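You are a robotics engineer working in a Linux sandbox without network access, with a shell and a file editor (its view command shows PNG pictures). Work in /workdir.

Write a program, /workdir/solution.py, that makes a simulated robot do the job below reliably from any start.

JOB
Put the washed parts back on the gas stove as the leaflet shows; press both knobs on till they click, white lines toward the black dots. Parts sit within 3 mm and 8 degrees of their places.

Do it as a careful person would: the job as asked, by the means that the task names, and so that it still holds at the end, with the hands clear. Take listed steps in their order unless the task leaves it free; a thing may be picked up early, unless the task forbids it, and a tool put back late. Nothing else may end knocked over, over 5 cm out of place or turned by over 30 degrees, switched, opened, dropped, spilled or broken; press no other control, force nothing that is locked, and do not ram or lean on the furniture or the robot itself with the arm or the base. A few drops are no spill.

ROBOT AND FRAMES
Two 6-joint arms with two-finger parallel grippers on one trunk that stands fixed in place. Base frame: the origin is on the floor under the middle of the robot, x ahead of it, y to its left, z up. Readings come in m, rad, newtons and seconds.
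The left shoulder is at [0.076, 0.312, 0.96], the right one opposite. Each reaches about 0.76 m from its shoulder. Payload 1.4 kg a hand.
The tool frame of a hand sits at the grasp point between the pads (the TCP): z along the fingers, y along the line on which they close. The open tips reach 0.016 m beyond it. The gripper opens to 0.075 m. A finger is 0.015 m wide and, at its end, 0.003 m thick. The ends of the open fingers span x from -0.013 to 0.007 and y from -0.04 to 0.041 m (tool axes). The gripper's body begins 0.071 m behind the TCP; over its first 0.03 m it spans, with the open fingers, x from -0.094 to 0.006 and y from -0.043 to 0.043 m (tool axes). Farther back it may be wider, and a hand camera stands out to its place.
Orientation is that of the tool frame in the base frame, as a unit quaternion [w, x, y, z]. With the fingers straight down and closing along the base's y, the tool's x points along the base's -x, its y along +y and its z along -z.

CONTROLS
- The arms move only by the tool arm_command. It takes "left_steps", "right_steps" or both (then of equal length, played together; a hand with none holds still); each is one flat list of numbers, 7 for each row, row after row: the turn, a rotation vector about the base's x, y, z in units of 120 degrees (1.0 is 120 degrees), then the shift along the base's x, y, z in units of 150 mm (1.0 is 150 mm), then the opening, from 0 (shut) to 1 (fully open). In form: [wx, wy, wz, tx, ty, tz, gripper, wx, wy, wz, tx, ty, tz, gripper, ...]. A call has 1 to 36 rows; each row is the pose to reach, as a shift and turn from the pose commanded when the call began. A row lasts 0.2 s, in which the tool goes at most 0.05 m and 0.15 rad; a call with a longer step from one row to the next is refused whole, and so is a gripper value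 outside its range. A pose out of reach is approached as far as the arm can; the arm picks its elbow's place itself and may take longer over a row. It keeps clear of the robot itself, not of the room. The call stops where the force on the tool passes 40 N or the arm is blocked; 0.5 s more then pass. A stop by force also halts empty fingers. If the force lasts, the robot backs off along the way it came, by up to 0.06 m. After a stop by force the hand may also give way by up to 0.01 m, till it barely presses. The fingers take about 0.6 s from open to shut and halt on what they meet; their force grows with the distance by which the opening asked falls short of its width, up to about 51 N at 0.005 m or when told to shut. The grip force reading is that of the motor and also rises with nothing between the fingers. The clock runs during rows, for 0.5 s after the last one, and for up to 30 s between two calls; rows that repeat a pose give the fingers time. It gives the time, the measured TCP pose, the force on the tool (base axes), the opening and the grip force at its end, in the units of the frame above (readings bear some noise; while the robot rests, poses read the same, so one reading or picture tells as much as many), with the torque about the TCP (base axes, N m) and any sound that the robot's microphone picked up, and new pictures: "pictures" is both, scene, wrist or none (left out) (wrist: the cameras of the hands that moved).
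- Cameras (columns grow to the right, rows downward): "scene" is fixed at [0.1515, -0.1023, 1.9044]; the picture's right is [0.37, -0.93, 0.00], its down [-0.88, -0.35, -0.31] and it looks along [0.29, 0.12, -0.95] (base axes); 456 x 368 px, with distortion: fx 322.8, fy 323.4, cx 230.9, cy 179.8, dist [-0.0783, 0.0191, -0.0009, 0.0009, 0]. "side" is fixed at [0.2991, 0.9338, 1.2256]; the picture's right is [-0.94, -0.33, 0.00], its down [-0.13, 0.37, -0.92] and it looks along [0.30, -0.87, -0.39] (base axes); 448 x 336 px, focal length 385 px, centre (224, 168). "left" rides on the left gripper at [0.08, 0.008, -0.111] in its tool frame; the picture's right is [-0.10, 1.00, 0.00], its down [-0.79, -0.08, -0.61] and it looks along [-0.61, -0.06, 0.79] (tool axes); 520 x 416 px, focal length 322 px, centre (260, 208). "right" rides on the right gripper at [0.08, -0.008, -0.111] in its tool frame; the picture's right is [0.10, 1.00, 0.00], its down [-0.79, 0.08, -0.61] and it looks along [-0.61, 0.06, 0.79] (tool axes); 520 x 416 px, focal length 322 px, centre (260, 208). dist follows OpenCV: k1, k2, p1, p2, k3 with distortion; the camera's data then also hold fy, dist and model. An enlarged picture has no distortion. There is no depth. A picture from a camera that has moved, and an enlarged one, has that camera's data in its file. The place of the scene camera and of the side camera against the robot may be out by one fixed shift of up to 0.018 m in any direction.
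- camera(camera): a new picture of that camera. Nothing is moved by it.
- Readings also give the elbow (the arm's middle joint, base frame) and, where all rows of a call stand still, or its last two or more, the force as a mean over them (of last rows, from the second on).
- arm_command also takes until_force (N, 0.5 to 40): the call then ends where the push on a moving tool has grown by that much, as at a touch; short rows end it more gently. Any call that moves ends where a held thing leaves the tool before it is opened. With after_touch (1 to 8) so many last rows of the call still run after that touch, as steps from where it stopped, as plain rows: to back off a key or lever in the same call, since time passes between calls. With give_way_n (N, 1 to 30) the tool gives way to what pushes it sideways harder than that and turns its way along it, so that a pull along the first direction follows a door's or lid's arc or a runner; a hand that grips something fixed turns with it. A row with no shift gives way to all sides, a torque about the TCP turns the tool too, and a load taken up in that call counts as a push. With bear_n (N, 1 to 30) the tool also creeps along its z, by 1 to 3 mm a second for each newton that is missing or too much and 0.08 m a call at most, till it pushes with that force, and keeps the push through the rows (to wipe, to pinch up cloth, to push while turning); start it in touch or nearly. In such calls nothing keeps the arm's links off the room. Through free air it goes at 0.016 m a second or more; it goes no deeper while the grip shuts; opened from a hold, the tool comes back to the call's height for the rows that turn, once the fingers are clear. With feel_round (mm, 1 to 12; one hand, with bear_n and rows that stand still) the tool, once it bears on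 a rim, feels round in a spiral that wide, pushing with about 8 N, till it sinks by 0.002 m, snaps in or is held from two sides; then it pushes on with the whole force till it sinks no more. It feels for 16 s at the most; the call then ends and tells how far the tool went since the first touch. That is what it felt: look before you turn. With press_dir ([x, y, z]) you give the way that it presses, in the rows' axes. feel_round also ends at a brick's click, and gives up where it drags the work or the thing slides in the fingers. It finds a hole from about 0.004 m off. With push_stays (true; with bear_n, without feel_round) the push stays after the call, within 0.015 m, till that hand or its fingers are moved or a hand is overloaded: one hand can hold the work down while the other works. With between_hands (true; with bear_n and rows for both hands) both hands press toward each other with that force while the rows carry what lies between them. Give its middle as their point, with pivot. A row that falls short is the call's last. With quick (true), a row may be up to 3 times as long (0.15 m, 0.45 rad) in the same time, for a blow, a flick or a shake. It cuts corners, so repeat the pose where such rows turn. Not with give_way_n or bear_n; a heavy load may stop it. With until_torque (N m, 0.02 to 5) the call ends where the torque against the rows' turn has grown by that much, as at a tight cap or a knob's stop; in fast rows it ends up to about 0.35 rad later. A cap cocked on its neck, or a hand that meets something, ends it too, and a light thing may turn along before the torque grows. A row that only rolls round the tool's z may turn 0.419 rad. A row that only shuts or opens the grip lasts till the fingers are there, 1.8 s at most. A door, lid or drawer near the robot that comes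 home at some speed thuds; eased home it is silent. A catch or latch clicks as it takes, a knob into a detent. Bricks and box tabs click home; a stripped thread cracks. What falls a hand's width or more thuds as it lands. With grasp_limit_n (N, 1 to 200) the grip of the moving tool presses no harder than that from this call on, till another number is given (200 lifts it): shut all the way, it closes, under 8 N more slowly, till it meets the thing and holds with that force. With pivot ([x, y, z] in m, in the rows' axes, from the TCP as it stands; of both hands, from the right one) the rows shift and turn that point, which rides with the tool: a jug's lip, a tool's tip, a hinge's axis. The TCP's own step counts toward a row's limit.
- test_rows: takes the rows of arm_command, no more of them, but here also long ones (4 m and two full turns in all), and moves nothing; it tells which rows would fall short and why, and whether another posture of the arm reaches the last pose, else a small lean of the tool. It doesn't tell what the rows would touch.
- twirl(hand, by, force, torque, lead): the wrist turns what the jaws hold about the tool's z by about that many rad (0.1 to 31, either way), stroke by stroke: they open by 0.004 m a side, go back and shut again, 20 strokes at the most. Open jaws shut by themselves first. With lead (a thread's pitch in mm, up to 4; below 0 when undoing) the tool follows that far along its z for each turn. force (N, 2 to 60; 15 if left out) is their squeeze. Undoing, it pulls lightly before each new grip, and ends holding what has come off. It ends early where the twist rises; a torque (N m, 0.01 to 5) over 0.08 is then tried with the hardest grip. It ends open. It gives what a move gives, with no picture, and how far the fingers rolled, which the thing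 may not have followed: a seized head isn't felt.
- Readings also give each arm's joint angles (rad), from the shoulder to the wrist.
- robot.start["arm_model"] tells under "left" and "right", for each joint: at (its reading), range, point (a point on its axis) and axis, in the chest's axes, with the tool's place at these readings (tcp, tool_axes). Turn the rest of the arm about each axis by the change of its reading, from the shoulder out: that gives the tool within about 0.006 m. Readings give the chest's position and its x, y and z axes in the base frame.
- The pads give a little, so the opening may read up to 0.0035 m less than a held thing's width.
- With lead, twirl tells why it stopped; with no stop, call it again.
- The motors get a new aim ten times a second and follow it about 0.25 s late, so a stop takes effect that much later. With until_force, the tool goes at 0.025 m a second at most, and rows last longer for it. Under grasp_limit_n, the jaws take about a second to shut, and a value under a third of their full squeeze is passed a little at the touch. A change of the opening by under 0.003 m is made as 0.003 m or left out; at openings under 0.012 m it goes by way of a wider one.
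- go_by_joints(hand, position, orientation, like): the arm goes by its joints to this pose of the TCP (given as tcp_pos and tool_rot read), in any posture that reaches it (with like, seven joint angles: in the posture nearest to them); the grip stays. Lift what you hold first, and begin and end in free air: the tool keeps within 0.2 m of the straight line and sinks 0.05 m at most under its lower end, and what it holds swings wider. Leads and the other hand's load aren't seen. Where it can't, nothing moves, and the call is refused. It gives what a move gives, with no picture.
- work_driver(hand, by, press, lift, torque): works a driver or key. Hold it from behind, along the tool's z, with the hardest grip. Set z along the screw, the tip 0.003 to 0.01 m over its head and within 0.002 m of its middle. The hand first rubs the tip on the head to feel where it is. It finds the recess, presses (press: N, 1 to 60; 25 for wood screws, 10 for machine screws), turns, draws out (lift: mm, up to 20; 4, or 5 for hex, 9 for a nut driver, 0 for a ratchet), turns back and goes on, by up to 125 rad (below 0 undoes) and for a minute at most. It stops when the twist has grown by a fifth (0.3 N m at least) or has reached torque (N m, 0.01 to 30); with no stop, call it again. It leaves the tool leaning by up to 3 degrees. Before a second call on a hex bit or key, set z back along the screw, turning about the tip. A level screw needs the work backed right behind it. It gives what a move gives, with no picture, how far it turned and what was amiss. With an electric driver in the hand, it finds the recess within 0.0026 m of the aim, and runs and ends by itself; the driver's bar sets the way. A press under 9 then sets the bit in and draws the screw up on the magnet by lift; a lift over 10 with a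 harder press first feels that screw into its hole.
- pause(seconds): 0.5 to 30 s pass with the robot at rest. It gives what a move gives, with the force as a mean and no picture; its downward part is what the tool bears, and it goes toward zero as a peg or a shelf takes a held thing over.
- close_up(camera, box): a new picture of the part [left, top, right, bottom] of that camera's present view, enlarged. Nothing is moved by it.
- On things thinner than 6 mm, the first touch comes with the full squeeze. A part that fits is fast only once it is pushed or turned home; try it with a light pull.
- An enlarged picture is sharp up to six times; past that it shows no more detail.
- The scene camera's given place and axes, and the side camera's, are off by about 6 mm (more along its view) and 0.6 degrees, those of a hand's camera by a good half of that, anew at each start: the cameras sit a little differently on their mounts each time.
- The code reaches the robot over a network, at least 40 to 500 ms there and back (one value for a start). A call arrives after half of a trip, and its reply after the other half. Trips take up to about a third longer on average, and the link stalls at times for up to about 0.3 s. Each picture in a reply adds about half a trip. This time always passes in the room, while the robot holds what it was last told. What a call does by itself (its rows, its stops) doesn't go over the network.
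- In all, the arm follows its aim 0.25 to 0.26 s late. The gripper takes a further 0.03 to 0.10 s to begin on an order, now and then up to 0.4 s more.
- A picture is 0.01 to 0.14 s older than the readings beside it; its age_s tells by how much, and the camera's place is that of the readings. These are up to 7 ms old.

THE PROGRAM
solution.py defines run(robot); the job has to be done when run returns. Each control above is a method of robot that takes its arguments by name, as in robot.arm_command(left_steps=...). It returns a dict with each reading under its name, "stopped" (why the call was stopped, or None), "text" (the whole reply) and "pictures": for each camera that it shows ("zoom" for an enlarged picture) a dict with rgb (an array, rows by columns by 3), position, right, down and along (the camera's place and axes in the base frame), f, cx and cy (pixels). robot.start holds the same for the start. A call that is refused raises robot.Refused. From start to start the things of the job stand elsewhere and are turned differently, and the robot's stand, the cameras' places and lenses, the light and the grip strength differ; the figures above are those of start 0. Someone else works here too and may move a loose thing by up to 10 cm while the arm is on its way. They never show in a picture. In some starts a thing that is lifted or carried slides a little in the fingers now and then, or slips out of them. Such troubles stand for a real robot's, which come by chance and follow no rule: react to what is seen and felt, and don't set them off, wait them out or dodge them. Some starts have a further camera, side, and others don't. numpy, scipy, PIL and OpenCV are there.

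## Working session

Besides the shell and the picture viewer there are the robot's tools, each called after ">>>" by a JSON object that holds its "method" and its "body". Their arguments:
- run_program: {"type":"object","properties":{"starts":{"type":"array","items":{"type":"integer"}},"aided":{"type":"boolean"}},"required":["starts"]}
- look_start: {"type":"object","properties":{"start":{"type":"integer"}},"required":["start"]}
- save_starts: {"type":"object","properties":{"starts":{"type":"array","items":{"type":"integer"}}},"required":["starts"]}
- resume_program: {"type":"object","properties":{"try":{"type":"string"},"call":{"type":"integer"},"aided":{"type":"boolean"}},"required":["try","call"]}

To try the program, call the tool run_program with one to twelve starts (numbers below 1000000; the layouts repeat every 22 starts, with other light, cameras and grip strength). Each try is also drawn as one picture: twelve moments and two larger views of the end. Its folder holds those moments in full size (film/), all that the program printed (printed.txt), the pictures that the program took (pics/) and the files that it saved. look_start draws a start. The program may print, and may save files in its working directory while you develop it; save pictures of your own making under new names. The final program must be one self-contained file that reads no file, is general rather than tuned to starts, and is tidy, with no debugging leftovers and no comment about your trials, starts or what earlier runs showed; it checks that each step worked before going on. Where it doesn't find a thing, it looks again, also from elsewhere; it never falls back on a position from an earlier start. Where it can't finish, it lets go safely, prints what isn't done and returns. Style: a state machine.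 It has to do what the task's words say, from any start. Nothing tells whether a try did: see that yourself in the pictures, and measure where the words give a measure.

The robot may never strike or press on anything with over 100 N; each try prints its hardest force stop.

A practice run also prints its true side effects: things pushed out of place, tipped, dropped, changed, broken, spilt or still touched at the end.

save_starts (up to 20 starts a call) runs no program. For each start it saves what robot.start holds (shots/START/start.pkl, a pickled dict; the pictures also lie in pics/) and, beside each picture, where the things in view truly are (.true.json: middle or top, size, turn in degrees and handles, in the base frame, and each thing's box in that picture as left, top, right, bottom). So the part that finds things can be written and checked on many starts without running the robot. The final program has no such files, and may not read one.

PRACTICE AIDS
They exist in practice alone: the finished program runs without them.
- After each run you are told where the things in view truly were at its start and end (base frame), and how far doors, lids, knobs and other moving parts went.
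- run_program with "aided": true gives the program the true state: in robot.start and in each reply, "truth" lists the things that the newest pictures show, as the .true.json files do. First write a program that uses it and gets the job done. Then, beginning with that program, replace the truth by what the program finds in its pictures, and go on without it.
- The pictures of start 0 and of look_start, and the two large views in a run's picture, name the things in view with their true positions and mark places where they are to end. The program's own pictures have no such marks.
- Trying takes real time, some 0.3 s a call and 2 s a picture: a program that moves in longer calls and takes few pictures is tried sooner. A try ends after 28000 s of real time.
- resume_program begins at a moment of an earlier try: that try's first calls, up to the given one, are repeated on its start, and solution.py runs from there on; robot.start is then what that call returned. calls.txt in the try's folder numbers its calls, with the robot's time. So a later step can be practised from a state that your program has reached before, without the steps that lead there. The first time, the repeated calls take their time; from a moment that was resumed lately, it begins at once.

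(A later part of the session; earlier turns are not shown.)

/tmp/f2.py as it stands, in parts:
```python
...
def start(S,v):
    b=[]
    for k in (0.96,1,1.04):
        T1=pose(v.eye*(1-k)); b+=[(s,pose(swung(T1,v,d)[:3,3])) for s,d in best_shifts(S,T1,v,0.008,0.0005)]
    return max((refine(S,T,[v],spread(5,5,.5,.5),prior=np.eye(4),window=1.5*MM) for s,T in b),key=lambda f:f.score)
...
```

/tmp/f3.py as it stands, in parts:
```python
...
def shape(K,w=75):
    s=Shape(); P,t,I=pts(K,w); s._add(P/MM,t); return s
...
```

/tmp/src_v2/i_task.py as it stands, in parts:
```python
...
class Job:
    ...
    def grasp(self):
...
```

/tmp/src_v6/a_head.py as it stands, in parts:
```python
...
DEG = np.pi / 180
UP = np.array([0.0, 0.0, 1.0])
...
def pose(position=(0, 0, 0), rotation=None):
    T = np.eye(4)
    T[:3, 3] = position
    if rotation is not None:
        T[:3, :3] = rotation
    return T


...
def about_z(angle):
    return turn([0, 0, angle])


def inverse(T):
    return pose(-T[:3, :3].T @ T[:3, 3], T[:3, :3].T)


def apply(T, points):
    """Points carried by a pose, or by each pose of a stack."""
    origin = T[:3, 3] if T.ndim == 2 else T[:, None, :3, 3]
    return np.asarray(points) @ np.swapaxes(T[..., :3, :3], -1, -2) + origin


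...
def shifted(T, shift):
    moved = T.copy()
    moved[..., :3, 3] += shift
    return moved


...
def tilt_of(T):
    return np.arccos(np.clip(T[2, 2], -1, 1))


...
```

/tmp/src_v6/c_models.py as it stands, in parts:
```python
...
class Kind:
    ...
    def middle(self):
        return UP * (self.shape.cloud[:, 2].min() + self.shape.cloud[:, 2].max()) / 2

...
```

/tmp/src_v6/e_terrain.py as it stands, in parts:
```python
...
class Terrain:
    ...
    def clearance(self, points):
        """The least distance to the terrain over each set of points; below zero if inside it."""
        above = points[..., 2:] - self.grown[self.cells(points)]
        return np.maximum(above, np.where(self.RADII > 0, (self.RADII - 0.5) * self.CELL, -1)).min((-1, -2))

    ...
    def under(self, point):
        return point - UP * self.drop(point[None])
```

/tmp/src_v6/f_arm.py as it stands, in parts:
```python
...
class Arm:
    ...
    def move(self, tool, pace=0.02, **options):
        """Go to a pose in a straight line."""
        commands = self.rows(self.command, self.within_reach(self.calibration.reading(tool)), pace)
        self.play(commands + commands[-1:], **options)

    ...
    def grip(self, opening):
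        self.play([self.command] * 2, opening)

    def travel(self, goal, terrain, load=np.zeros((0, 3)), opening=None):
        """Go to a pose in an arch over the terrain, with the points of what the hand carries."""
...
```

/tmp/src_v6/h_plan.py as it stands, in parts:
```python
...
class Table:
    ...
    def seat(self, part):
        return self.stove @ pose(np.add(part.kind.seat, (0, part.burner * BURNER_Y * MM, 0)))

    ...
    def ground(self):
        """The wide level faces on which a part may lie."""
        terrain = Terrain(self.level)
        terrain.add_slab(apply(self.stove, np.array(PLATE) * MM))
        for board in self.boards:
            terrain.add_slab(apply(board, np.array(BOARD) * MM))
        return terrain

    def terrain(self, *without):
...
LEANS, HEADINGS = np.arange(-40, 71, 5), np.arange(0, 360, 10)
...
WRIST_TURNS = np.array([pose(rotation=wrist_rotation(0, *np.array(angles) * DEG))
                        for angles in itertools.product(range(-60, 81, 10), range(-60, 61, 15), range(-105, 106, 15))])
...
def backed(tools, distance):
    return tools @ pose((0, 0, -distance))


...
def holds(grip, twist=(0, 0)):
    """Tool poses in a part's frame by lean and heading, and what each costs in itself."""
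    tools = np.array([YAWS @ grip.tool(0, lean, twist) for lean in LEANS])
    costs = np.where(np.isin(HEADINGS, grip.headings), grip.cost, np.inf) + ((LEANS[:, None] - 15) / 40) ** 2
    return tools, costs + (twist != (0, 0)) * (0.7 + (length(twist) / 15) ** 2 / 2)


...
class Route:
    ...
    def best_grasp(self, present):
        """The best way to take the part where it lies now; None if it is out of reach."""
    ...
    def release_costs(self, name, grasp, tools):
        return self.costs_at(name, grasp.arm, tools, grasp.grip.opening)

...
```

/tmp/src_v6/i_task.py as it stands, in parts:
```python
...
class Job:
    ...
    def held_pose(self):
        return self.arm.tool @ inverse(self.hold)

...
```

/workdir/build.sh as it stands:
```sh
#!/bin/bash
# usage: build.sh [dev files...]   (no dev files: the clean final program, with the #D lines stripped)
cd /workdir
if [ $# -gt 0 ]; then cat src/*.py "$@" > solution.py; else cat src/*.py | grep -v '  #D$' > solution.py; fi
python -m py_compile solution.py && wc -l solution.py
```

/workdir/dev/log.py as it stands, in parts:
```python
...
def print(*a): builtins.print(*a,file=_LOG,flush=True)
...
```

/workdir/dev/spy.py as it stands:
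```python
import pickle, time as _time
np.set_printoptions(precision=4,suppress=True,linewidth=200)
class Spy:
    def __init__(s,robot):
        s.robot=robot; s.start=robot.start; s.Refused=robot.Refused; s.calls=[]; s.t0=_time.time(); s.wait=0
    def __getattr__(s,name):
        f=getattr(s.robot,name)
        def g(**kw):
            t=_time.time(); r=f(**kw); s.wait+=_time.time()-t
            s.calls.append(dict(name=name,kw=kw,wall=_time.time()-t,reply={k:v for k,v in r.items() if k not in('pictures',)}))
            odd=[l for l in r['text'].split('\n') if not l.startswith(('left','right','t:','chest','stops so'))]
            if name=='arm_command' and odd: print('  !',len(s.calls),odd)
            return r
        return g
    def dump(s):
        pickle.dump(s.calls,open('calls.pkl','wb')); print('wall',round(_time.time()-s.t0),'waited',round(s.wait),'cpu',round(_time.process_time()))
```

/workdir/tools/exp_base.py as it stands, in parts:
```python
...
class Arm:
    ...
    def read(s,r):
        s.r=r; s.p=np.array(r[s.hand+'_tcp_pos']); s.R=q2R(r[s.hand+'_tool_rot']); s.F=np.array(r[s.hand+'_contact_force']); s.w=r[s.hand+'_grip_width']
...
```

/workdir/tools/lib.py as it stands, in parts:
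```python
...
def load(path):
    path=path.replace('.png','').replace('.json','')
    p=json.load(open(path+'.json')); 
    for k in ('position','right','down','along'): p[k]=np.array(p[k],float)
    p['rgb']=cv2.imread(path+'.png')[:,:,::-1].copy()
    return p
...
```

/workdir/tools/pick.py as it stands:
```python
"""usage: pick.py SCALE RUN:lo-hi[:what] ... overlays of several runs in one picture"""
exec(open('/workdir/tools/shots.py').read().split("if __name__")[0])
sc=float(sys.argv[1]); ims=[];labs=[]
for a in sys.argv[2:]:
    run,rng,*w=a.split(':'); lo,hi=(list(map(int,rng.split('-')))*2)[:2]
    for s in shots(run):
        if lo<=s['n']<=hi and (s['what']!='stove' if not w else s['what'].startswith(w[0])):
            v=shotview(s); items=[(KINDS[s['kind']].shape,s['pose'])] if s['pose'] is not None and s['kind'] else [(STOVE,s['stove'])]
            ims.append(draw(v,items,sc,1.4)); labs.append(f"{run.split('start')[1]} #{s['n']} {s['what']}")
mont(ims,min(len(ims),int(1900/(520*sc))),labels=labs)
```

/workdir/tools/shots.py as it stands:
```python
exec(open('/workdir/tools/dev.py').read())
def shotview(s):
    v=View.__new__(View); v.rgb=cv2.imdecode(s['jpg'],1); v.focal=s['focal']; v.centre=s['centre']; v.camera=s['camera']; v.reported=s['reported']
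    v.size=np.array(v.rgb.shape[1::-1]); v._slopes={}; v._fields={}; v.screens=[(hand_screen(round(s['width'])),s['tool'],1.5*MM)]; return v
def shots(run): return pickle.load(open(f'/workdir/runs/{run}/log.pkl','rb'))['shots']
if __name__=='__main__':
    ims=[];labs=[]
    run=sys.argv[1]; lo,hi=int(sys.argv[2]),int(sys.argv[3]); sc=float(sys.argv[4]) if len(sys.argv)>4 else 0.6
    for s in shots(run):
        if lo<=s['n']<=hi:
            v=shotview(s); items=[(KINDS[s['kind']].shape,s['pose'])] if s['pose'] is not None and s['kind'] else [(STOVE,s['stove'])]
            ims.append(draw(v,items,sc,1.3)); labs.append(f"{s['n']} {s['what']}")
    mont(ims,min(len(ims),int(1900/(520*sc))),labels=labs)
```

View /workdir/runs/020_start36/film.png

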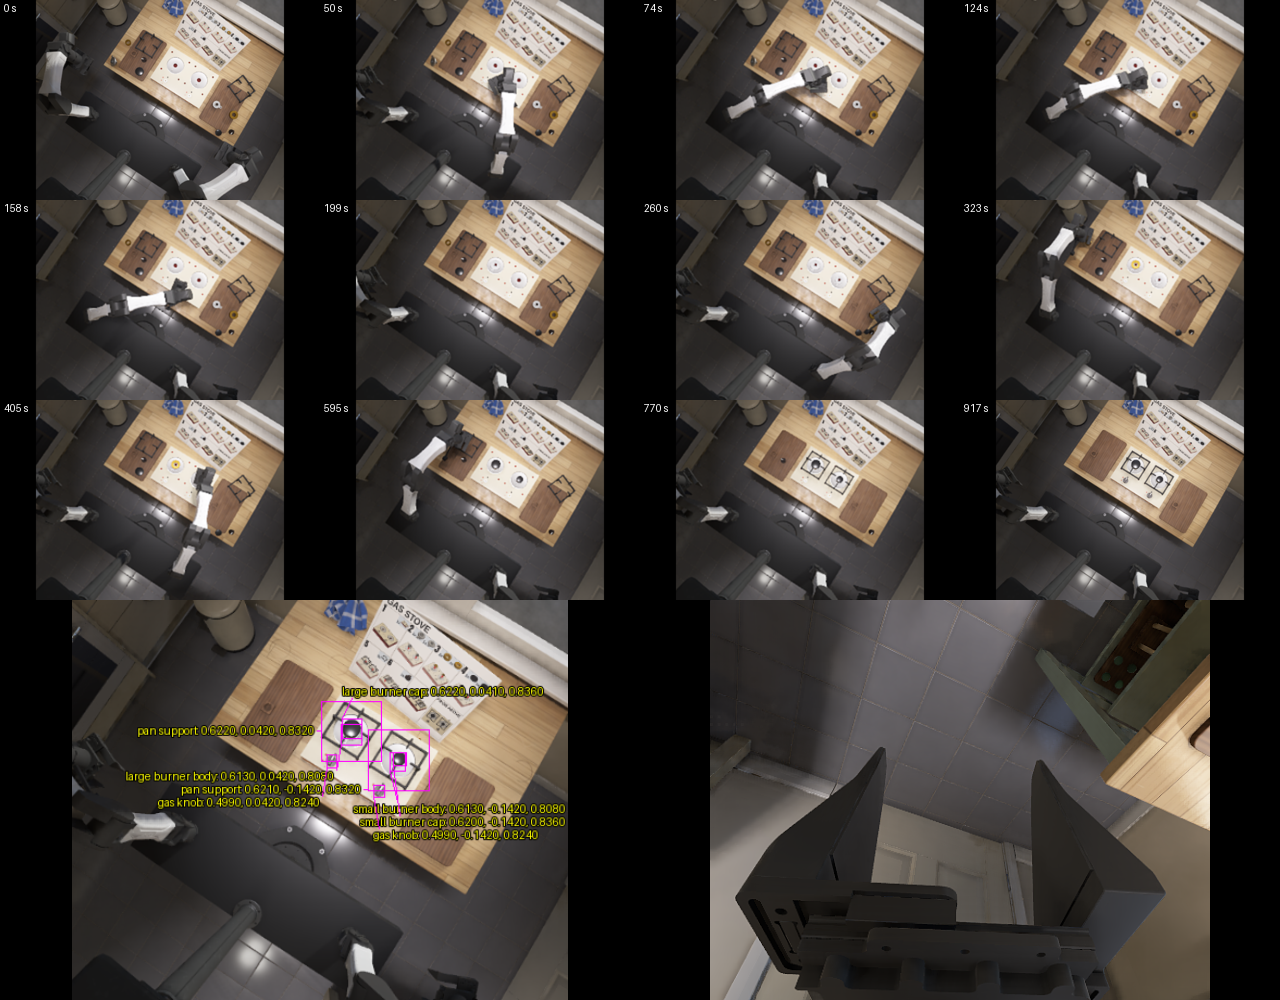

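```bash
cd /workdir && cat tools/f.sh; awk '/^== gas knob of the left/{p=1} /^== gas knob of the right/{p=0} p' runs/020_start44/log.txt | grep -v "sink\|#[0-9]* stove" | cut -c1-120 | head -120
```

```text
#!/bin/bash
# usage: f.sh RUN lo hi : the log between two call numbers
awk -v a=$2 -v b=$3 '{if(match($0,/#[0-9]+/)){n=substr($0,RSTART+1,RLENGTH-1)+0}} n>=a&&n<=b' /workdir/runs/$1/log.txt | grep -v "^      sink\|^  found" | cut -c1-140 | sed 's/  */ /g'
== gas knob of the left burner left t534
#337 look
  #340 look s0.56 m70 [0.3 2.9 -2.2 2.1 -4.7 -4.4] tilt0
  #340 drop -0.7
#340 plan
#340 approach g2 lean35 w74.4 F[-3 0 1] c3.9 tw0
  #343 approach s0.64 m69 [2.4 3.5 -0.6 -0.1 -0.3 1.3] tilt0
#343 take
      take [ 0.5 -0.9 -0.1  0.1 -0.  -0. ] lag [-0.9  0.3 -4.2] F [-8. -1.  0.]
  #351 in hand s0.58 m54 [1.6 -2.2 0.3 -0.0 -0.0 -1.0] tilt1
#351 carry g2 lean35 w34.0 F[2 1 -2] 
#353 align g2 lean35 w33.6 F[5 -6 -1] seat
  #355 in hand s0.60 m59 [-0.2 -0.9 -0.8 0.8 -1.8 -2.3] tilt2
      seen [-2.1 -0.5 26.2  1.1 -2.  -2.2] lag [ 2.1  0.4 -0.1] F [ 5. -5. -1.]
#361 align g2 lean33 w33.6 F[-7 5 -0] seat
  #363 in hand s0.61 m62 [0.2 0.0 -0.3 -0.4 0.4 -0.4] tilt1
      seen [-0.9 -1.1 17.3 -0.4  0.6 -0.6] lag [-0.1 -0.7 -2.5] F [-6.  4. -1.]
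#366 align g2 lean34 w33.6 F[-4 2 -1] seat
  #368 in hand s0.63 m64 [-0.3 0.1 0.4 0.2 -0.4 0.3] tilt0
      seen [-0.5 -0.  16.2  0.2 -0.2  0.2] lag [ 1.4 -0.3 -1.7] F [-3.  2. -1.]
#369 insert
      down [ 0.6 -1.9 13.1  0.  -0.5  0.1] lag [ 0.7  1.4 -4. ] F [-2.  1.  1.]
      down [ 1.1 -0.1 12.1  0.4 -0.8  0.1] lag [ 0.2 -0.3 -8.6] F [ 1. -3.  8.]
#371 confirm
  #373 in hand s0.62 m63 [-0.2 -0.2 -0.0 0.2 0.0 -0.1] tilt1
  #373 gap 12.5 [1.4 -0.2 12.2 0.6 -0.8 0.0]
#373 retry
#374 align g2 lean33 w33.6 F[9 -8 0] seat
  #376 in hand s0.61 m59 [0.0 -0.0 0.1 -0.1 0.1 0.1] tilt1
      seen [ 0.8  0.4 23.2  0.9 -0.9  0.5] lag [ 0.5 -0.1  0.5] F [ 5. -4.  0.]
#383 align g2 lean33 w33.6 F[3 -3 1] seat
  #385 in hand s0.61 m63 [0.2 -0.2 0.1 0.3 -0.3 -0.0] tilt0
      seen [-1.  -0.8 15.6  0.3 -0.1 -0.3] lag [ 1.1 -0.1 -2.4] F [ 1. -3.  1.]
#386 insert
      down [-0.3 -0.4 12.8  0.3 -0.1  0. ] lag [ 1.1  0.1 -5.2] F [-6.  4.  2.]
      down [-0.5  0.3 12.   0.3 -0.2  0. ] lag [ 1.3 -0.5 -9.8] F [ 3. -6. 12.]
#388 confirm
  #390 in hand s0.63 m66 [-0.4 -0.1 -0.2 -0.1 -0.0 -0.2] tilt0
  #390 gap 11.9 [-0.8 0.3 11.8 0.2 -0.2 -0.2]
#390 retry
#391 align g2 lean33 w33.6 F[-0 1 -2] seat
  #393 in hand s0.64 m65 [0.3 0.2 0.2 -0.1 0.2 0.2] tilt0
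      seen [-0.6  1.8 23.8  0.4 -0.2  0.2] lag [ 0.5 -0.2  0.3] F [ 1. -1. -1.]
#399 align g2 lean33 w33.6 F[4 -5 0] seat
  #401 in hand s0.65 m67 [0.2 -0.2 -0.1 -0.0 -0.1 -0.2] tilt0
      seen [ 0.2  0.9 16.6  0.1 -0.  -0.4] lag [-0.5 -0.9 -2.4] F [ 1. -1.  0.]
#402 insert
      down [-0.4  1.8 13.   0.2  0.2 -0. ] lag [ 0.3 -1.7 -4.4] F [-4.  3.  2.]
      down [-0.7  2.4 12.   0.2 -0.  -0.1] lag [ 0.6 -2.3 -8.8] F [ 3. -4. 11.]
#404 confirm
  #406 in hand s0.62 m63 [-0.2 0.2 -0.1 0.1 0.1 -0.1] tilt0
  #406 gap 12.0 [-0.9 2.8 11.9 0.4 -0.0 -0.3]
#406 retry
#407 align g2 lean33 w33.6 F[-4 3 -2] seat
  #409 in hand s0.66 m70 [-0.0 -0.1 0.4 -0.1 0.1 0.1] tilt1
      seen [-1.2  3.4 23.9  0.4 -0.4 -0.1] lag [ 0.3 -0.7  0.3] F [-1.  2. -2.]
#413 align g2 lean33 w33.6 F[9 -7 0] seat
  #415 in hand s0.62 m63 [0.3 0.0 -0.3 -0.2 -0.0 -0.1] tilt0
      seen [-0.5 -0.4 16.2 -0.3  0.1  0.1] lag [-0.8 -1.7 -1.5] F [ 4. -3.  0.]
#416 insert
      down [-1.2 -1.6 13.2 -0.3 -0.   0. ] lag [-0.4 -1.3 -4. ] F [ 2. -1.  2.]
      down [-0.6  0.4 12.3  0.2 -0.3  0.1] lag [-1.  -3.2 -8.6] F [ 5. -5.  9.]
#418 confirm
  #420 in hand s0.65 m70 [-0.4 -0.1 0.1 0.3 -0.2 0.2] tilt1
  #420 gap 12.6 [-0.8 0.4 12.3 0.6 -0.7 0.2]
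#420 retry
#421 align g2 lean33 w33.6 F[3 -4 -1] seat
  #423 in hand s0.64 m66 [0.1 0.2 -0.3 -0.1 0.1 -0.3] tilt1
      seen [-0.9 -0.1 22.6  0.6 -0.6  0.1] lag [-0.4 -0.6  1.1] F [ 4. -4. -1.]
#430 align g2 lean33 w33.6 F[10 -10 -0] seat
  #432 in hand s0.61 m61 [0.2 0.1 0.2 -0.1 -0.0 0.1] tilt0
      seen [ 0.7  0.8 16.8 -0.4 -0.  -0.1] lag [ 0.3 -0.1  0.2] F [ 4. -4. -1.]
#433 insert
      down [ 0.4  1.2 13.7 -0.1 -0.3 -0.2] lag [ 0.6 -0.5 -2.2] F [-0.  1. -0.]
      down [ 0.9  1.6 11.6  0.2 -0.2 -0.2] lag [ 0.1 -0.8 -5.7] F [ 1. -1.  6.]
#435 confirm
  #437 in hand s0.64 m66 [-0.4 -0.1 0.1 0.1 0.1 -0.0] tilt0
  #437 gap 11.7 [0.6 1.5 11.6 0.3 -0.2 -0.2]
#437 retry
#438 align g2 lean33 w33.6 F[2 -1 -3] seat
  #440 in hand s0.63 m62 [0.5 -0.2 -0.2 0.7 -1.0 -1.2] tilt2
#441 carry g2 lean32 w33.6 F[2 -2 -2] 
#442 align g2 lean32 w33.6 F[4 -3 -1] rest
  #444 in hand s0.63 m62 [0.8 -0.2 -0.3 0.5 -0.2 0.3] tilt1
      seen [ 3.1  2.  13.9  0.3 -0.4  1.4] lag [ 0.4 -2.4  0.7] F [ 2. -2. -1.]
#450 insert
      down [ 0.9 -0.7  2.1 -0.2 -0.  -0.2] lag [-0.2 -1.2 -3.4] F [-2.  1.  1.]
      down [ 1.  -0.8 -0.7 -0.2 -0.1 -0.1] lag [-0.3 -1.  -4.2] F [ 3. -4.  4.]
#452 release
#455 choose
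== gas knob of the left burner left t678
#455 look
  #459 look s0.61 m72 [-0.1 -2.0 0.4 0.3 0.3 0.0] tilt0
  #459 drop -0.3
#459 plan
#459 approach g0 lean35 w74.8 F[2 -1 -1] c0.9 tw0
  #462 approach s0.74 m90 [0.2 1.4 -1.0 -0.1 -0.2 0.3] tilt0
#462 take
      take [ 0.2  0.  -1.2  0.1  0.1 -0.1] lag [-1.4 -0.7 -3.3] F [ 5. -2.  1.]
  #470 in hand s0.76 m69 [0.7 -0.4 0.2 -0.1 0.0 -0.7] tilt0
#470 carry g0 lean35 w10.4 F[6 -5 -0] 
#471 align g0 lean35 w10.4 F[-2 2 -2] seat
  #473 in hand s0.73 m67 [-0.4 -0.2 0.1 -0.0 0.2 1.2] tilt0
      seen [ 1.5  0.4 27.4  0.  -0.3  1. ] lag [-0.5 -0.3 -0.6] F [-1.  1. -2.]
#478 align g0 lean35 w10.4 F[1 -2 1] seat
  #480 in hand s0.72 m64 [-0.4 0.1 -0.0 -0.1 -0.3 -1.2] tilt0
      seen [-1.6 -1.  17.1 -0.2 -0.1 -1.4] lag [ 0.1 -0.1 -2.8] F [ 0. -1.  1.]
#486 align g0 lean35 w10.4 F[-5 4 -0] seat
  #488 in hand s0.71 m63 [0.1 -0.2 0.2 0.2 -0.1 1.5] tilt0
      seen [ 0.1 -1.  16.3  0.2  0.3  1.6] lag [-1.2 -0.4 -2.4] F [-1.  3.  1.]
#491 align g0 lean35 w10.4 F[6 -5 -2] seat
  #493 in hand s0.72 m65 [0.1 0.4 -0.4 -0.0 0.2 -1.1] tilt0
      seen [-0.2  0.3 14.7  0.3  0.3 -1.1] lag [-0.2 -1.6  0.7] F [ 4. -3. -0.]
#494 insert
      down [-0.1 -0.1 12.6 -0.  -0.1 -0.8] lag [-0.1 -1.5 -2.6] F [ 4. -2.  2.]
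      down [ 0.9  0.5  8.1 -0.1 -0.2 -0.7] lag [-1.1 -2.  -3.6] F [-2.  1.  2.]
      down [ 0.7  0.8  2.9 -0.1 -0.3 -0.7] lag [-0.9 -2.2 -3.9] F [ 1. -2.  2.]
      down [ 1.4  0.2 -0.5 -0.1 -0.4 -0.6] lag [-1.6 -1.5 -4.7] F [-0. -1.  4.]
#498 confirm
  #500 in hand s0.61 m48 [0.5 -0.1 0.0 -0.0 0.1 0.7] tilt0
```

```bash
cd /workdir && cat /tmp/loc2.out | awk '{bad=0; for(i=3;i<=12;i++) if($i!="-" && ($i+0>5||$i=="N")) bad=1; if(bad||/harder/) print}'; wc -l /tmp/loc2.out; pgrep -f loc2; grep -h "stove.* z" runs/020_*/log.txt | sed 's/.*stove\( IGNORED\)\? z\([0-9]*\).*/\2 \1/' | sort -n | awk '{a[NR]=$1; if($2) ig++} END{print NR, a[int(NR*.5)], a[int(NR*.9)], a[int(NR*.99)], a[NR], "ignored", ig}'; grep -h "stove.* z" runs/017_*/log.txt | sed 's/.*stove\( IGNORED\)\? z\([0-9]*\).*/\2 \1/' | sort -n | awk '{a[NR]=$1; if($2) ig++} END{print NR, a[int(NR*.5)], a[int(NR*.9)], a[int(NR*.99)], a[NR], "ignored", ig}'
```

```text
015_start0 383 - - - - - - - - 0 7  17s
31 /tmp/loc2.out
6828
542 4 11 34 8071 ignored 3
518 5 14 60 574 ignored 3
```

```bash
cd /workdir && grep -n "stove.* z[0-9]\{3,\}\|IGNORED\|stove z[4-9][0-9] " runs/020_*/log.txt | cut -c1-140; cat tools/ins.py; python tools/ins.py 020 | tail -30
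```

```text
runs/020_start41/log.txt:372:  #416 stove IGNORED z3 s0.44 m89 [0.5 1.5 0.2 0.1 -0.3 0.1]
runs/020_start46/log.txt:477:  #507 stove IGNORED z42 s0.56 m68 [0.5 1.7 -4.0 0.9 0.9 -0.4]
runs/020_start48/log.txt:470:  #495 stove z40 s0.66 m182 [0.8 -1.5 1.5 -0.6 -0.8 0.2]
runs/020_start49/log.txt:390:  #420 stove IGNORED z8071 s0.72 m154 [-43.7 36.8 -0.2 -0.6 -3.8 21.3]
"""usage: ins.py RUNPREFIX [kind]: every insertion at a seat"""
import sys,glob,re,numpy as np
rows=[]
for d in sorted(glob.glob(f'/workdir/runs/{sys.argv[1]}_start*'),key=lambda s:int(s.split('start')[-1])):
    st=d.split('start')[-1]; k=0
    L=open(d+'/log.txt').read().split('\n')
    for i,l in enumerate(L):
        if l.startswith('=='): w=l.split(); part=' '.join(w[1:w.index('of')]); arm=w[-2]; k=0
        if ' align ' in l: lean=int(re.search(r'lean(\d+)',l)[1]); where=l.split()[-1]; g=l.split()[2]
        if l.endswith(' insert') and where=='seat':
            steps=[]; j=i+1
            vec=lambda s: np.array(re.search(r'\[(.*?)\]',s)[1].split(),float)
            seen=vec(L[i-1]) if 'seen' in L[i-1] else None
            while L[j].startswith('  '):
                if L[j].startswith('      '): steps.append((L[j].split()[0][0],vec(L[j])))
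                j+=1
            rest=' '.join(L[j:j+22]); nxt=[x.split()[1] for x in L[j:j+22] if re.match(r'#\d+ \w+',x)]
            ok='retry' not in nxt[:3] or nxt[1]=='release'; gap=re.search(r'gap (\S+)',rest)
            rows.append((part,st,arm,k,lean,g,ok,steps,gap and gap[1],nxt[:3],L[i].split()[0])); k+=1
import collections
S=collections.defaultdict(lambda:[0,0,0])
for r in rows:
    s=S[r[0],min(r[3],3)]; s[0]+=1; s[1]+=r[6]; s[2]+=r[6] and any(a=='w' for a,_ in r[7])
for k in sorted(S): print(k,'tries %d ok %d (by wiggle %d)'%tuple(S[k]))
if len(sys.argv)>2:
    for r in rows:
        if sys.argv[2] in r[0] and (len(sys.argv)<4 or not r[6] or any(a=='w' for a,_ in r[7])): print(r[0][:1],r[1],r[10],r[2][0],r[3],r[4],r[5],'OK ' if r[6] else 'BAD',' '.join(f"{a}({v[0]:.1f},{v[1]:.1f},{v[2]:.1f})" for a,v in r[7]),'gap',r[8],r[9][1])
('gas knob', 0) tries 25 ok 22 (by wiggle 0)
('gas knob', 1) tries 3 ok 2 (by wiggle 0)
('gas knob', 2) tries 1 ok 0 (by wiggle 0)
('gas knob', 3) tries 2 ok 0 (by wiggle 0)
('large burner body', 0) tries 12 ok 11 (by wiggle 0)
('large burner body', 1) tries 1 ok 0 (by wiggle 0)
('large burner body', 2) tries 1 ok 1 (by wiggle 0)
('large burner cap', 0) tries 12 ok 12 (by wiggle 0)
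('large burner crown', 0) tries 12 ok 12 (by wiggle 0)
('pan support', 0) tries 24 ok 24 (by wiggle 0)
('small burner body', 0) tries 12 ok 10 (by wiggle 0)
('small burner body', 1) tries 2 ok 2 (by wiggle 0)
('small burner cap', 0) tries 12 ok 12 (by wiggle 0)
('small burner crown', 0) tries 12 ok 12 (by wiggle 0)
```

```bash
cd /workdir && tools/f.sh 020_start49 405 430; for r in 015 016 017 020; do python tools/ins.py $r knob | grep "^g" ; done | awk '$5==0{k=$7" "$8; c[k]++} END{for(k in c) print k,c[k]}' | sort; python tools/ins.py 020 body bad | tail -5; rm -f view/m.png; python tools/pick.py 1.0 020_start49:420:stove 020_start44:373:in 020_start44:420:in
```

```text
 #407 approach s0.72 m81 [0.9 -3.1 0.2 0.4 -0.1 -0.5] tilt32
#407 take
 take [-0.5 0.4 -0.8 -0.1 0.4 -0.1] lag [-2.4 -3.5 0.2] F [0. 0. 1.]
 #416 in hand s0.82 m83 [-0.2 0.4 1.4 -1.2 0.3 -0.5] tilt34
#416 carry g2 lean71 w34.8 F[0 0 -1] 
#417 align g2 lean71 w34.8 F[-1 -1 2] rest
 #419 in hand s0.88 m97 [0.2 0.6 -0.5 -0.1 0.1 0.1] tilt1
 #420 stove IGNORED z8071 s0.72 m154 [-43.7 36.8 -0.2 -0.6 -3.8 21.3]
 seen [-0.9 -0.8 15. -0.4 0.7 0.4] lag [ 1.1 1.4 -1.5] F [-2. 0. 2.]
#423 insert
 down [ 1.3 1.7 0.3 0.1 -0.1 -0.1] lag [ 0.6 -0.6 -3.1] F [-4. -3. 2.]
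#424 release
#427 choose
== gas knob of the right burner right t875
#427 look
g0 BAD 14
g0 OK 36
g1 BAD 7
g1 OK 36
g2 BAD 2
g2 OK 2
g3 BAD 1
('small burner crown', 0) tries 12 ok 12 (by wiggle 0)
s 40 #132 r 0 40 g0 BAD d(-1.6,-0.3,21.5) d(-0.3,-0.0,19.1) d(2.1,-1.5,17.6) gap 19.3 retry
l 42 #57 l 0 45 g0 BAD d(-0.4,-1.1,20.2) d(1.3,-0.9,19.2) d(3.4,-2.3,17.8) gap 22.9 retry
l 42 #76 l 1 52 g0 BAD d(0.9,0.6,19.3) d(1.6,-0.8,18.2) gap 19.8 retry
s 46 #112 r 0 33 g0 BAD d(-1.0,-0.2,20.3) d(3.1,-1.9,18.2) gap 24.9 retry
```

```bash
cd /workdir && cat > dev/flip.py <<'E'

_Base=Dev
class Dev(_Base):
    """practice only: lays some parts down overturned, to exercise the recovery"""
    flipped=None
    def targets(s):
        h=int(abs(s.robot.start['left_tcp_pos'][0])*1e4)
        return FLIPS[h%len(FLIPS)], h//7%2
    def choose(s):
        if s.flipped is None: s.flipped=[]
        for p in s.table.parts:
            if not p.seated and p.tries>=8: print('GAVE UP',p.name); builtins.print('GAVE UP',p.name); p.seated=True; p.pose=p.pose if p.pose is not None else s.table.seat(p)
        if all(s.table.parts[k].seated for k in s.targets()[0]): return s.finish
        return _Base.choose(s)
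    def plan(s):
        k=s.table.parts.index(s.part)
        if k in s.targets()[0] and k not in s.flipped:
            keep=s.route.onward
            s.route.onward=lambda arm,grip: np.zeros(holds(grip)[1].shape)+((LEANS[:,None]-45)/8)**2+(0 if arm is s.arm else 1e3)
            s.grasp=s.route.best_grasp(s.arm); s.route.onward=keep
            if s.grasp and s.grasp.arm is s.arm: return s.approach
            s.flipped.append(k)
        return _Base.plan(s)
    def carry(s):
        k=s.table.parts.index(s.part)
        if k not in s.targets()[0] or k in s.flipped: return _Base.carry(s)
        s.flipped.append(k); arm,kind,r=s.arm,s.part.kind,s.route; options=[]
        spots=[r.origin,apply(s.table.stove,(-0.09,0.14*arm.sign,0)),apply(s.table.stove,(-0.12,0.03*arm.sign,0)),apply(s.table.stove,(-0.12,0.28*arm.sign,-0.057))]
        for j,spot in enumerate(spots):
            az=np.arctan2(*(spot-arm.base)[1::-1]); places=pose(rotation=about_z(az))@WRIST_TURNS@inverse(s.hold)
            low=apply(places,kind.shape.sparse_cloud)[...,2].min(1)
            places=shifted(places,spot+0.02*UP-np.c_[apply(places,kind.middle[None])[:,0,:2],low])
            c=r.release_costs('rest',s.grasp,places@s.hold)+((np.pi-np.arccos(np.clip(places[:,2,2],-1,1)))/(15*DEG))**2+(3 if (j in(1,2))==s.targets()[1] else 0)
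            c+=np.where(r.around.clearance(apply(places,kind.shape.sparse_cloud))<0.005,np.inf,0)
            options.append((c.min(),j,places[np.argmin(c)]))
        c,j,place=min(options,key=lambda o:o[0]); print(f'FLIP {s.part.name} spot {j} cost {c:.1f} tilt {tilt_of(place)/DEG:.0f}')
        if not np.isfinite(c): return _Base.carry(s)
        arm.travel(place@s.hold,s.terrain(),apply(inverse(s.hold),kind.shape.sparse_cloud))
        s.part.lost_at=[s.table.ground().under(apply(s.held_pose(),kind.middle))]
        arm.grip(s.grasp.opening); arm.move(shifted(backed(arm.tool,0.03),0.015*UP)); s.part.tries=0
        return s.survey
FLIPS=[(0,2,4),(1,3,5),(0,3,4),(1,2,5)]
E
./build.sh dev/spy.py dev/log.py dev/flip.py && python - <<'E'
import pickle
for st in range(12):
    h=int(abs(pickle.load(open(f'/workdir/shots/{st}/start.pkl','rb'))['left_tcp_pos'][0])*1e4); print(st,h%4,h//7%2,end=' | ')
E
```

```text
2197 solution.py
0 2 1 | 1 2 1 | 2 3 0 | 3 3 0 | 4 0 1 | 5 1 1 | 6 1 1 | 7 3 1 | 8 3 1 | 9 3 1 | 10 2 1 | 11 0 0 | 
```

```bash
cd /workdir && python - <<'E'
f='dev/flip.py'; s=open(f).read()
s=s.replace("        if s.flipped is None: s.flipped=[]\n","        if s.flipped is None:\n            s.flipped=[]\n            for k,p in enumerate(s.table.parts): p.seated=k not in s.targets()[0]\n")
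s=s.replace("FLIPS=[(0,2,4),(1,3,5),(0,3,4),(1,2,5)]","FLIPS=[(8,9),(8,9),(0,2,4),(1,3,5)]")
open(f,'w').write(s)
E
./build.sh dev/spy.py dev/log.py dev/flip.py
```

```text
2199 solution.py
```

>>> {"method": "run_program", "body": {"starts": [0,1,10,2,3,7,4,5,11], "aided": true}}

```text
start 0: the program ran to its end; ended at 828 s after 413 calls; force stops 0; side effects: none; picture: runs/021_start0/film.png
truly, at the start (base frame, m): large burner body middle [0.519, 0.428, 0.759], turned -44.0 degrees; large burner crown middle [0.43, -0.464, 0.76], turned 14.0 degrees; large burner cap middle [0.453, 0.25, 0.759], turned -91.0 degrees; pan support middle [0.727, 0.363, 0.775], turned 138.0 degrees; small burner body middle [0.552, -0.339, 0.771], turned 0.0 degrees; small burner crown middle [0.408, 0.148, 0.748], turned 69.0 degrees; small burner cap middle [0.543, -0.462, 0.759], turned -91.0 degrees; pan support middle [0.721, -0.421, 0.775], turned -72.0 degrees; gas knob middle [0.559, 0.298, 0.764], turned 149.0 degrees; gas knob middle [0.538, -0.529, 0.752], turned 161.0 degrees; stove parts board middle [0.58, -0.385, 0.75], turned -90.0 degrees
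truly, at the end (base frame, m): large burner body middle [0.612, 0.041, 0.808], turned -89.0 degrees; large burner crown middle [0.621, 0.041, 0.827], turned -25.0 degrees; large burner cap middle [0.62, 0.041, 0.842], turned -99.0 degrees; pan support middle [0.727, 0.363, 0.775], turned 138.0 degrees; small burner body middle [0.552, -0.338, 0.771], turned 0.0 degrees; small burner crown middle [0.408, 0.148, 0.748], turned 69.0 degrees; small burner cap middle [0.543, -0.462, 0.759], turned -91.0 degrees; pan support middle [0.721, -0.421, 0.775], turned -72.0 degrees; gas knob middle [0.559, 0.298, 0.764], turned 149.0 degrees; gas knob middle [0.538, -0.529, 0.752], turned 161.0 degrees
seated XXXXXXXXXX tries 5020200000 sur0 sur0 sur0 rec0 let0 sur0 sur2 sur2 sur4

start 1: the program ran to its end; ended at 847 s after 564 calls; force stops 0; side effects: none; picture: runs/021_start1/film.png
truly, at the start (base frame, m): large burner body middle [0.552, 0.381, 0.771], turned 0.0 degrees; large burner crown middle [0.432, -0.251, 0.76], turned -126.0 degrees; large burner cap middle [0.465, 0.285, 0.759], turned -90.0 degrees; pan support middle [0.695, 0.372, 0.775], turned 102.0 degrees; small burner body middle [0.548, -0.291, 0.771], turned 0.0 degrees; small burner crown middle [0.476, 0.481, 0.748], turned 140.0 degrees; small burner cap middle [0.448, -0.46, 0.749], turned -147.0 degrees; pan support middle [0.659, -0.338, 0.781], turned -90.0 degrees; gas knob middle [0.54, 0.273, 0.764], turned -20.0 degrees; gas knob middle [0.522, -0.452, 0.76], turned 165.0 degrees; stove parts board middle [0.576, -0.337, 0.75], turned -90.0 degrees; burner parts board middle [0.58, 0.335, 0.75], turned -90.0 degrees
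truly, at the end (base frame, m): large burner body middle [0.613, 0.092, 0.808], turned -88.0 degrees; large burner crown middle [0.622, 0.092, 0.827], turned -80.0 degrees; large burner cap middle [0.622, 0.091, 0.842], turned 134.0 degrees; pan support middle [0.695, 0.372, 0.775], turned 102.0 degrees; small burner body middle [0.548, -0.291, 0.771], turned 0.0 degrees; small burner crown middle [0.476, 0.481, 0.748], turned 140.0 degrees; small burner cap middle [0.448, -0.46, 0.749], turned -147.0 degrees; pan support middle [0.659, -0.338, 0.781], turned -90.0 degrees; gas knob middle [0.54, 0.273, 0.764], turned -20.0 degrees; gas knob middle [0.522, -0.452, 0.76], turned 165.0 degrees
GAVE UP large burner cap of the left burner
seated XXXXXXXXXX tries 2010800000 sur0 sur2 sur4

start 10: the program ran to its end; ended at 1034 s after 421 calls; force stops 0; side effects: stove body large on the floor; picture: runs/021_start10/film.png
truly, at the start (base frame, m): large burner body middle [0.552, 0.282, 0.771], turned 0.0 degrees; large burner crown middle [0.43, -0.381, 0.76], turned 179.0 degrees; large burner cap middle [0.46, 0.214, 0.759], turned 123.0 degrees; pan support middle [0.74, 0.249, 0.775], turned 152.0 degrees; small burner body middle [0.552, -0.388, 0.771], turned 0.0 degrees; small burner crown middle [0.404, 0.103, 0.748], turned 93.0 degrees; small burner cap middle [0.634, -0.35, 0.759], turned 4.0 degrees; pan support middle [0.675, -0.51, 0.775], turned -88.0 degrees; gas knob middle [0.54, 0.173, 0.764], turned -20.0 degrees; gas knob middle [0.424, -0.551, 0.759], turned -50.0 degrees; stove parts board middle [0.58, -0.435, 0.75], turned -90.0 degrees
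truly, at the end (base frame, m): large burner body middle [0.738, 0.679, 0.019], turned 122.0 degrees; large burner crown middle [0.62, -0.009, 0.818], turned 147.0 degrees; large burner cap middle [0.616, -0.005, 0.833], turned 125.0 degrees; pan support middle [0.74, 0.249, 0.775], turned 152.0 degrees; small burner body middle [0.552, -0.388, 0.771], turned 0.0 degrees; small burner crown middle [0.404, 0.103, 0.748], turned 93.0 degrees; small burner cap middle [0.634, -0.35, 0.759], turned 4.0 degrees; pan support middle [0.675, -0.51, 0.775], turned -88.0 degrees; gas knob middle [0.536, 0.168, 0.764], turned -19.0 degrees; gas knob middle [0.424, -0.551, 0.759], turned -50.0 degrees
GAVE UP large burner body of the left burner
seated XXXXXXXXXX tries 8020100000 sur0 sur0 sur0 sur0 sur0 sur0 sur0 sur0 sur0 sur2 sur4 sur4 ret4

start 2: the program ran to its end; ended at 1183 s after 633 calls; force stops 0; side effects: none; picture: runs/021_start2/film.png
truly, at the start (base frame, m): large burner body middle [0.547, 0.239, 0.771], turned 0.0 degrees; large burner crown middle [0.4, -0.489, 0.756], turned -179.0 degrees; large burner cap middle [0.461, 0.143, 0.759], turned -90.0 degrees; pan support middle [0.715, 0.258, 0.775], turned -60.0 degrees; small burner body middle [0.552, -0.439, 0.771], turned 0.0 degrees; small burner crown middle [0.414, 0.296, 0.757], turned 30.0 degrees; small burner cap middle [0.407, -0.566, 0.755], turned -66.0 degrees; pan support middle [0.726, -0.513, 0.775], turned 119.0 degrees; gas knob middle [0.536, 0.131, 0.764], turned -20.0 degrees; gas knob middle [0.512, -0.601, 0.759], turned -20.0 degrees; burner parts board middle [0.576, 0.193, 0.75], turned -90.0 degrees; stove parts board middle [0.58, -0.485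, 0.75], turned -90.0 degrees
truly, at the end (base frame, m): large burner body middle [0.547, 0.239, 0.771], turned 0.0 degrees; large burner crown middle [0.4, -0.489, 0.756], turned -179.0 degrees; large burner cap middle [0.461, 0.143, 0.759], turned -90.0 degrees; pan support middle [0.715, 0.258, 0.775], turned -60.0 degrees; small burner body middle [0.613, -0.241, 0.808], turned -91.0 degrees; small burner crown middle [0.622, -0.241, 0.827], turned -11.0 degrees; small burner cap middle [0.621, -0.242, 0.842], turned -59.0 degrees; pan support middle [0.726, -0.513, 0.775], turned 119.0 degrees; gas knob middle [0.536, 0.131, 0.764], turned -20.0 degrees; gas knob middle [0.512, -0.601, 0.759], turned -20.0 degrees
truly, parts that move: brown carton back bottom flap turns from 90 (shut) to 0 (open) degrees: 0 at the start, 0 to 0 on the way, 0 at the end; brown carton left bottom flap turns from 90 (shut) to 0 (open) degrees: 0 at the start, 0 to 0 on the way, 0 at the end; brown carton front bottom flap turns from 90 (shut) to 0 (open) degrees: 0 at the start, 0 to 0 on the way, 0 at the end; brown carton left wall turns from 90 (shut) to 0 (open) degrees: 2 at the start, 2 to 2 on the way, 2 at the end; brown carton right bottom flap turns from 90 (shut) to 0 (open) degrees: -0 at the start, -0 to -0 on the way, -0 at the end; brown carton back wall turns from 90 (shut) to 0 (open) degrees: 178 at the start, 178 to 178 on the way, 178 at the end
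GAVE UP small burner cap of the right burner
seated XXXXXXXXXX tries 0301080000 sur1 sur1 sur3 sur5 ret5

start 3: the program ran to its end; ended at 1447 s after 513 calls; force stops 0; side effects: none; picture: runs/021_start3/film.png
truly, at the start (base frame, m): large burner body middle [0.548, 0.284, 0.771], turned -1.0 degrees; large burner crown middle [0.429, -0.482, 0.76], turned -138.0 degrees; large burner cap middle [0.454, 0.159, 0.759], turned -90.0 degrees; pan support middle [0.701, 0.26, 0.775], turned 109.0 degrees; small burner body middle [0.552, -0.389, 0.771], turned 0.0 degrees; small burner crown middle [0.413, 0.305, 0.76], turned -19.0 degrees; small burner cap middle [0.419, -0.256, 0.747], turned 167.0 degrees; pan support middle [0.663, -0.435, 0.781], turned -90.0 degrees; gas knob middle [0.535, 0.176, 0.764], turned -21.0 degrees; gas knob middle [0.486, -0.356, 0.764], turned -123.0 degrees; gas stove middle [0.6, -0.1, 0.784], turned -90.0 degrees; burner parts board middle [0.576, 0.237, 0.75], turned -91.0 degrees
truly, at the end (base frame, m): large burner body middle [0.548, 0.284, 0.771], turned -1.0 degrees; large burner crown middle [0.429, -0.482, 0.76], turned -138.0 degrees; large burner cap middle [0.454, 0.159, 0.759], turned -90.0 degrees; pan support middle [0.701, 0.26, 0.775], turned 109.0 degrees; small burner body middle [0.595, -0.098, 0.828], turned -166.0 degrees; small burner crown middle [0.554, -0.122, 0.83], turned 147.0 degrees; small burner cap middle [0.534, -0.31, 0.754], turned 63.0 degrees; pan support middle [0.663, -0.435, 0.781], turned -90.0 degrees; gas knob middle [0.535, 0.176, 0.764], turned -21.0 degrees; gas knob middle [0.486, -0.356, 0.764], turned -124.0 degrees
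GAVE UP small burner body of the right burner
GAVE UP small burner crown of the right burner
GAVE UP small burner cap of the right burner
seated XXXXXXXXXX tries 0808080000 sur1 rec1 let1 sur1 sur3 sur3 sur3 sur3 sur3 sur3 sur3 sur3 sur3 sur5 sur5 sur5 sur5 sur5 sur5 sur5 sur5 sur5

start 7: the program ran to its end; ended at 1027 s after 727 calls; force stops 0; side effects: none; picture: runs/021_start7/film.png
truly, at the start (base frame, m): large burner body middle [0.516, 0.391, 0.771], turned 174.0 degrees; large burner crown middle [0.402, -0.307, 0.756], turned -129.0 degrees; large burner cap middle [0.451, 0.277, 0.759], turned -141.0 degrees; pan support middle [0.733, 0.332, 0.775], turned -84.0 degrees; small burner body middle [0.552, -0.338, 0.771], turned 0.0 degrees; small burner crown middle [0.412, 0.384, 0.756], turned -45.0 degrees; small burner cap middle [0.402, -0.194, 0.747], turned -3.0 degrees; pan support middle [0.704, -0.461, 0.775], turned 73.0 degrees; gas knob middle [0.539, 0.256, 0.764], turned 124.0 degrees; gas knob middle [0.496, -0.531, 0.752], turned -33.0 degrees; burner parts board middle [0.58, 0.285, 0.75], turned -90.0 degrees; stove parts board middle [0.58, -0.385, 0.75], turned -90.0 degrees; gas stove middle [0.6, -0.05, 0.784], turned -90.0 degrees
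truly, at the end (base frame, m): large burner body middle [0.516, 0.391, 0.771], turned 174.0 degrees; large burner crown middle [0.402, -0.307, 0.756], turned -129.0 degrees; large burner cap middle [0.451, 0.277, 0.759], turned -141.0 degrees; pan support middle [0.733, 0.332, 0.775], turned -84.0 degrees; small burner body middle [0.612, -0.142, 0.808], turned -90.0 degrees; small burner crown middle [0.622, -0.142, 0.827], turned 177.0 degrees; small burner cap middle [0.508, -0.049, 0.817], turned 166.0 degrees; pan support middle [0.704, -0.461, 0.775], turned 73.0 degrees; gas knob middle [0.539, 0.256, 0.764], turned 124.0 degrees; gas knob middle [0.496, -0.531, 0.752], turned -33.0 degrees
GAVE UP small burner cap of the right burner
seated XXXXXXXXXX tries 0201080000 sur1 sur3 sur5 ret5 ret5 ret5 ret5 ret5 ret5 ret5

start 4: the program ran to its end; ended at 1091 s after 438 calls; force stops 0; side effects: none; picture: runs/021_start4/film.png
truly, at the start (base frame, m): large burner body middle [0.52, 0.355, 0.759], turned -98.0 degrees; large burner crown middle [0.41, -0.326, 0.756], turned -93.0 degrees; large burner cap middle [0.458, 0.189, 0.759], turned 112.0 degrees; pan support middle [0.714, 0.266, 0.775], turned -46.0 degrees; small burner body middle [0.552, -0.388, 0.771], turned 0.0 degrees; small burner crown middle [0.415, 0.376, 0.748], turned 0.0 degrees; small burner cap middle [0.654, -0.357, 0.759], turned -141.0 degrees; pan support middle [0.675, -0.499, 0.775], turned -176.0 degrees; gas knob middle [0.534, 0.165, 0.764], turned -19.0 degrees; gas knob middle [0.443, -0.407, 0.764], turned 116.0 degrees; stove parts board middle [0.58, -0.435, 0.75], turned -90.0 degrees
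truly, at the end (base frame, m): large burner body middle [0.519, 0.36, 0.759], turned -100.0 degrees; large burner crown middle [0.41, -0.326, 0.756], turned -93.0 degrees; large burner cap middle [0.459, 0.188, 0.759], turned 112.0 degrees; pan support middle [0.714, 0.266, 0.775], turned -46.0 degrees; small burner body middle [0.552, -0.388, 0.771], turned 0.0 degrees; small burner crown middle [0.415, 0.376, 0.748], turned 0.0 degrees; small burner cap middle [0.654, -0.357, 0.759], turned -141.0 degrees; pan support middle [0.675, -0.499, 0.775], turned -176.0 degrees; gas knob middle [0.499, -0.008, 0.824], turned -90.0 degrees; gas knob middle [0.499, -0.192, 0.824], turned -90.0 degrees
seated XXXXXXXXXX tries 0000000075 sur8 sur8 rec8 rec8 rec8 rec8 let8 sur8 sur9 sur9 sur9 sur9

start 5: the program ran to its end; ended at 1042 s after 505 calls; force stops 0; side effects: none; picture: runs/021_start5/film.png
truly, at the start (base frame, m): large burner body middle [0.481, 0.254, 0.771], turned -60.0 degrees; large burner crown middle [0.399, -0.337, 0.756], turned 152.0 degrees; large burner cap middle [0.463, 0.153, 0.759], turned 83.0 degrees; pan support middle [0.71, 0.257, 0.775], turned -24.0 degrees; small burner body middle [0.544, -0.391, 0.771], turned -5.0 degrees; small burner crown middle [0.38, 0.273, 0.748], turned 34.0 degrees; small burner cap middle [0.397, -0.545, 0.75], turned 115.0 degrees; pan support middle [0.739, -0.471, 0.775], turned -176.0 degrees; gas knob middle [0.533, 0.167, 0.764], turned -17.0 degrees; gas knob middle [0.696, -0.334, 0.76], turned -7.0 degrees; gas stove middle [0.6, -0.1, 0.784], turned -90.0 degrees; stove parts board middle [0.568, -0.439, 0.75], turned -95.0 degrees; burner parts board middle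 [0.57, 0.231, 0.75], turned -87.0 degrees
truly, at the end (base frame, m): large burner body middle [0.481, 0.254, 0.771], turned -60.0 degrees; large burner crown middle [0.399, -0.337, 0.756], turned 152.0 degrees; large burner cap middle [0.463, 0.153, 0.759], turned 83.0 degrees; pan support middle [0.71, 0.257, 0.775], turned -24.0 degrees; small burner body middle [0.544, -0.391, 0.771], turned -5.0 degrees; small burner crown middle [0.38, 0.273, 0.748], turned 34.0 degrees; small burner cap middle [0.397, -0.545, 0.75], turned 115.0 degrees; pan support middle [0.739, -0.471, 0.775], turned -176.0 degrees; gas knob middle [0.499, -0.008, 0.824], turned -91.0 degrees; gas knob middle [0.499, -0.192, 0.824], turned -90.0 degrees
truly, parts that move: brown carton back bottom flap turns from 90 (shut) to 0 (open) degrees: 0 at the start, 0 to 0 on the way, 0 at the end; brown carton left bottom flap turns from 90 (shut) to 0 (open) degrees: 0 at the start, 0 to 0 on the way, 0 at the end; brown carton front bottom flap turns from 90 (shut) to 0 (open) degrees: 0 at the start, 0 to 0 on the way, 0 at the end; brown carton right bottom flap turns from 90 (shut) to 0 (open) degrees: -0 at the start, -0 to -0 on the way, -0 at the end
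seated XXXXXXXXXX tries 0000000044 sur8 sur8 rec8 ret8 ret8 ret8 ret8 rec8 let8 sur8 sur9 sur9 rec9 rec9 rec9 rec9 let9 sur9

start 11: the program ran to its end; ended at 904 s after 371 calls; force stops 0; side effects: none; picture: runs/021_start11/film.png
truly, at the start (base frame, m): large burner body middle [0.495, 0.39, 0.759], turned -141.0 degrees; large burner crown middle [0.593, -0.58, 0.748], turned 140.0 degrees; large burner cap middle [0.464, 0.191, 0.759], turned -90.0 degrees; pan support middle [0.726, 0.305, 0.775], turned 146.0 degrees; small burner body middle [0.552, -0.389, 0.771], turned 0.0 degrees; small burner crown middle [0.427, 0.268, 0.76], turned 155.0 degrees; small burner cap middle [0.404, -0.454, 0.753], turned -4.0 degrees; pan support middle [0.663, -0.435, 0.781], turned -90.0 degrees; gas knob middle [0.539, 0.179, 0.764], turned -20.0 degrees; gas knob middle [0.42, -0.211, 0.752], turned 106.0 degrees; stove parts board middle [0.58, -0.435, 0.75], turned -90.0 degrees; burner parts board middle [0.579, 0.241, 0.75], turned -90.0 degrees
truly, at the end (base frame, m): large burner body middle [0.495, 0.39, 0.759], turned -141.0 degrees; large burner crown middle [0.593, -0.58, 0.748], turned 140.0 degrees; large burner cap middle [0.464, 0.191, 0.759], turned -90.0 degrees; pan support middle [0.726, 0.305, 0.775], turned 146.0 degrees; small burner body middle [0.552, -0.389, 0.771], turned 0.0 degrees; small burner crown middle [0.427, 0.268, 0.76], turned 155.0 degrees; small burner cap middle [0.404, -0.454, 0.753], turned -4.0 degrees; pan support middle [0.663, -0.435, 0.781], turned -90.0 degrees; gas knob middle [0.499, -0.192, 0.824], turned -90.0 degrees; gas knob middle [0.499, -0.008, 0.824], turned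 -91.0 degrees
truly, parts that move: brown carton back bottom flap turns from 90 (shut) to 0 (open) degrees: 0 at the start, 0 to 0 on the way, 0 at the end; brown carton left bottom flap turns from 90 (shut) to 0 (open) degrees: 0 at the start, 0 to 0 on the way, 0 at the end; brown carton front bottom flap turns from 90 (shut) to 0 (open) degrees: 0 at the start, 0 to 0 on the way, 0 at the end; brown carton right bottom flap turns from 90 (shut) to 0 (open) degrees: -0 at the start, -0 to -0 on the way, -0 at the end
seated XXXXXXXXXX tries 0000000015 sur8 sur8 sur9 sur9 rec9 rec9 rec9 rec9 let9 sur9
```

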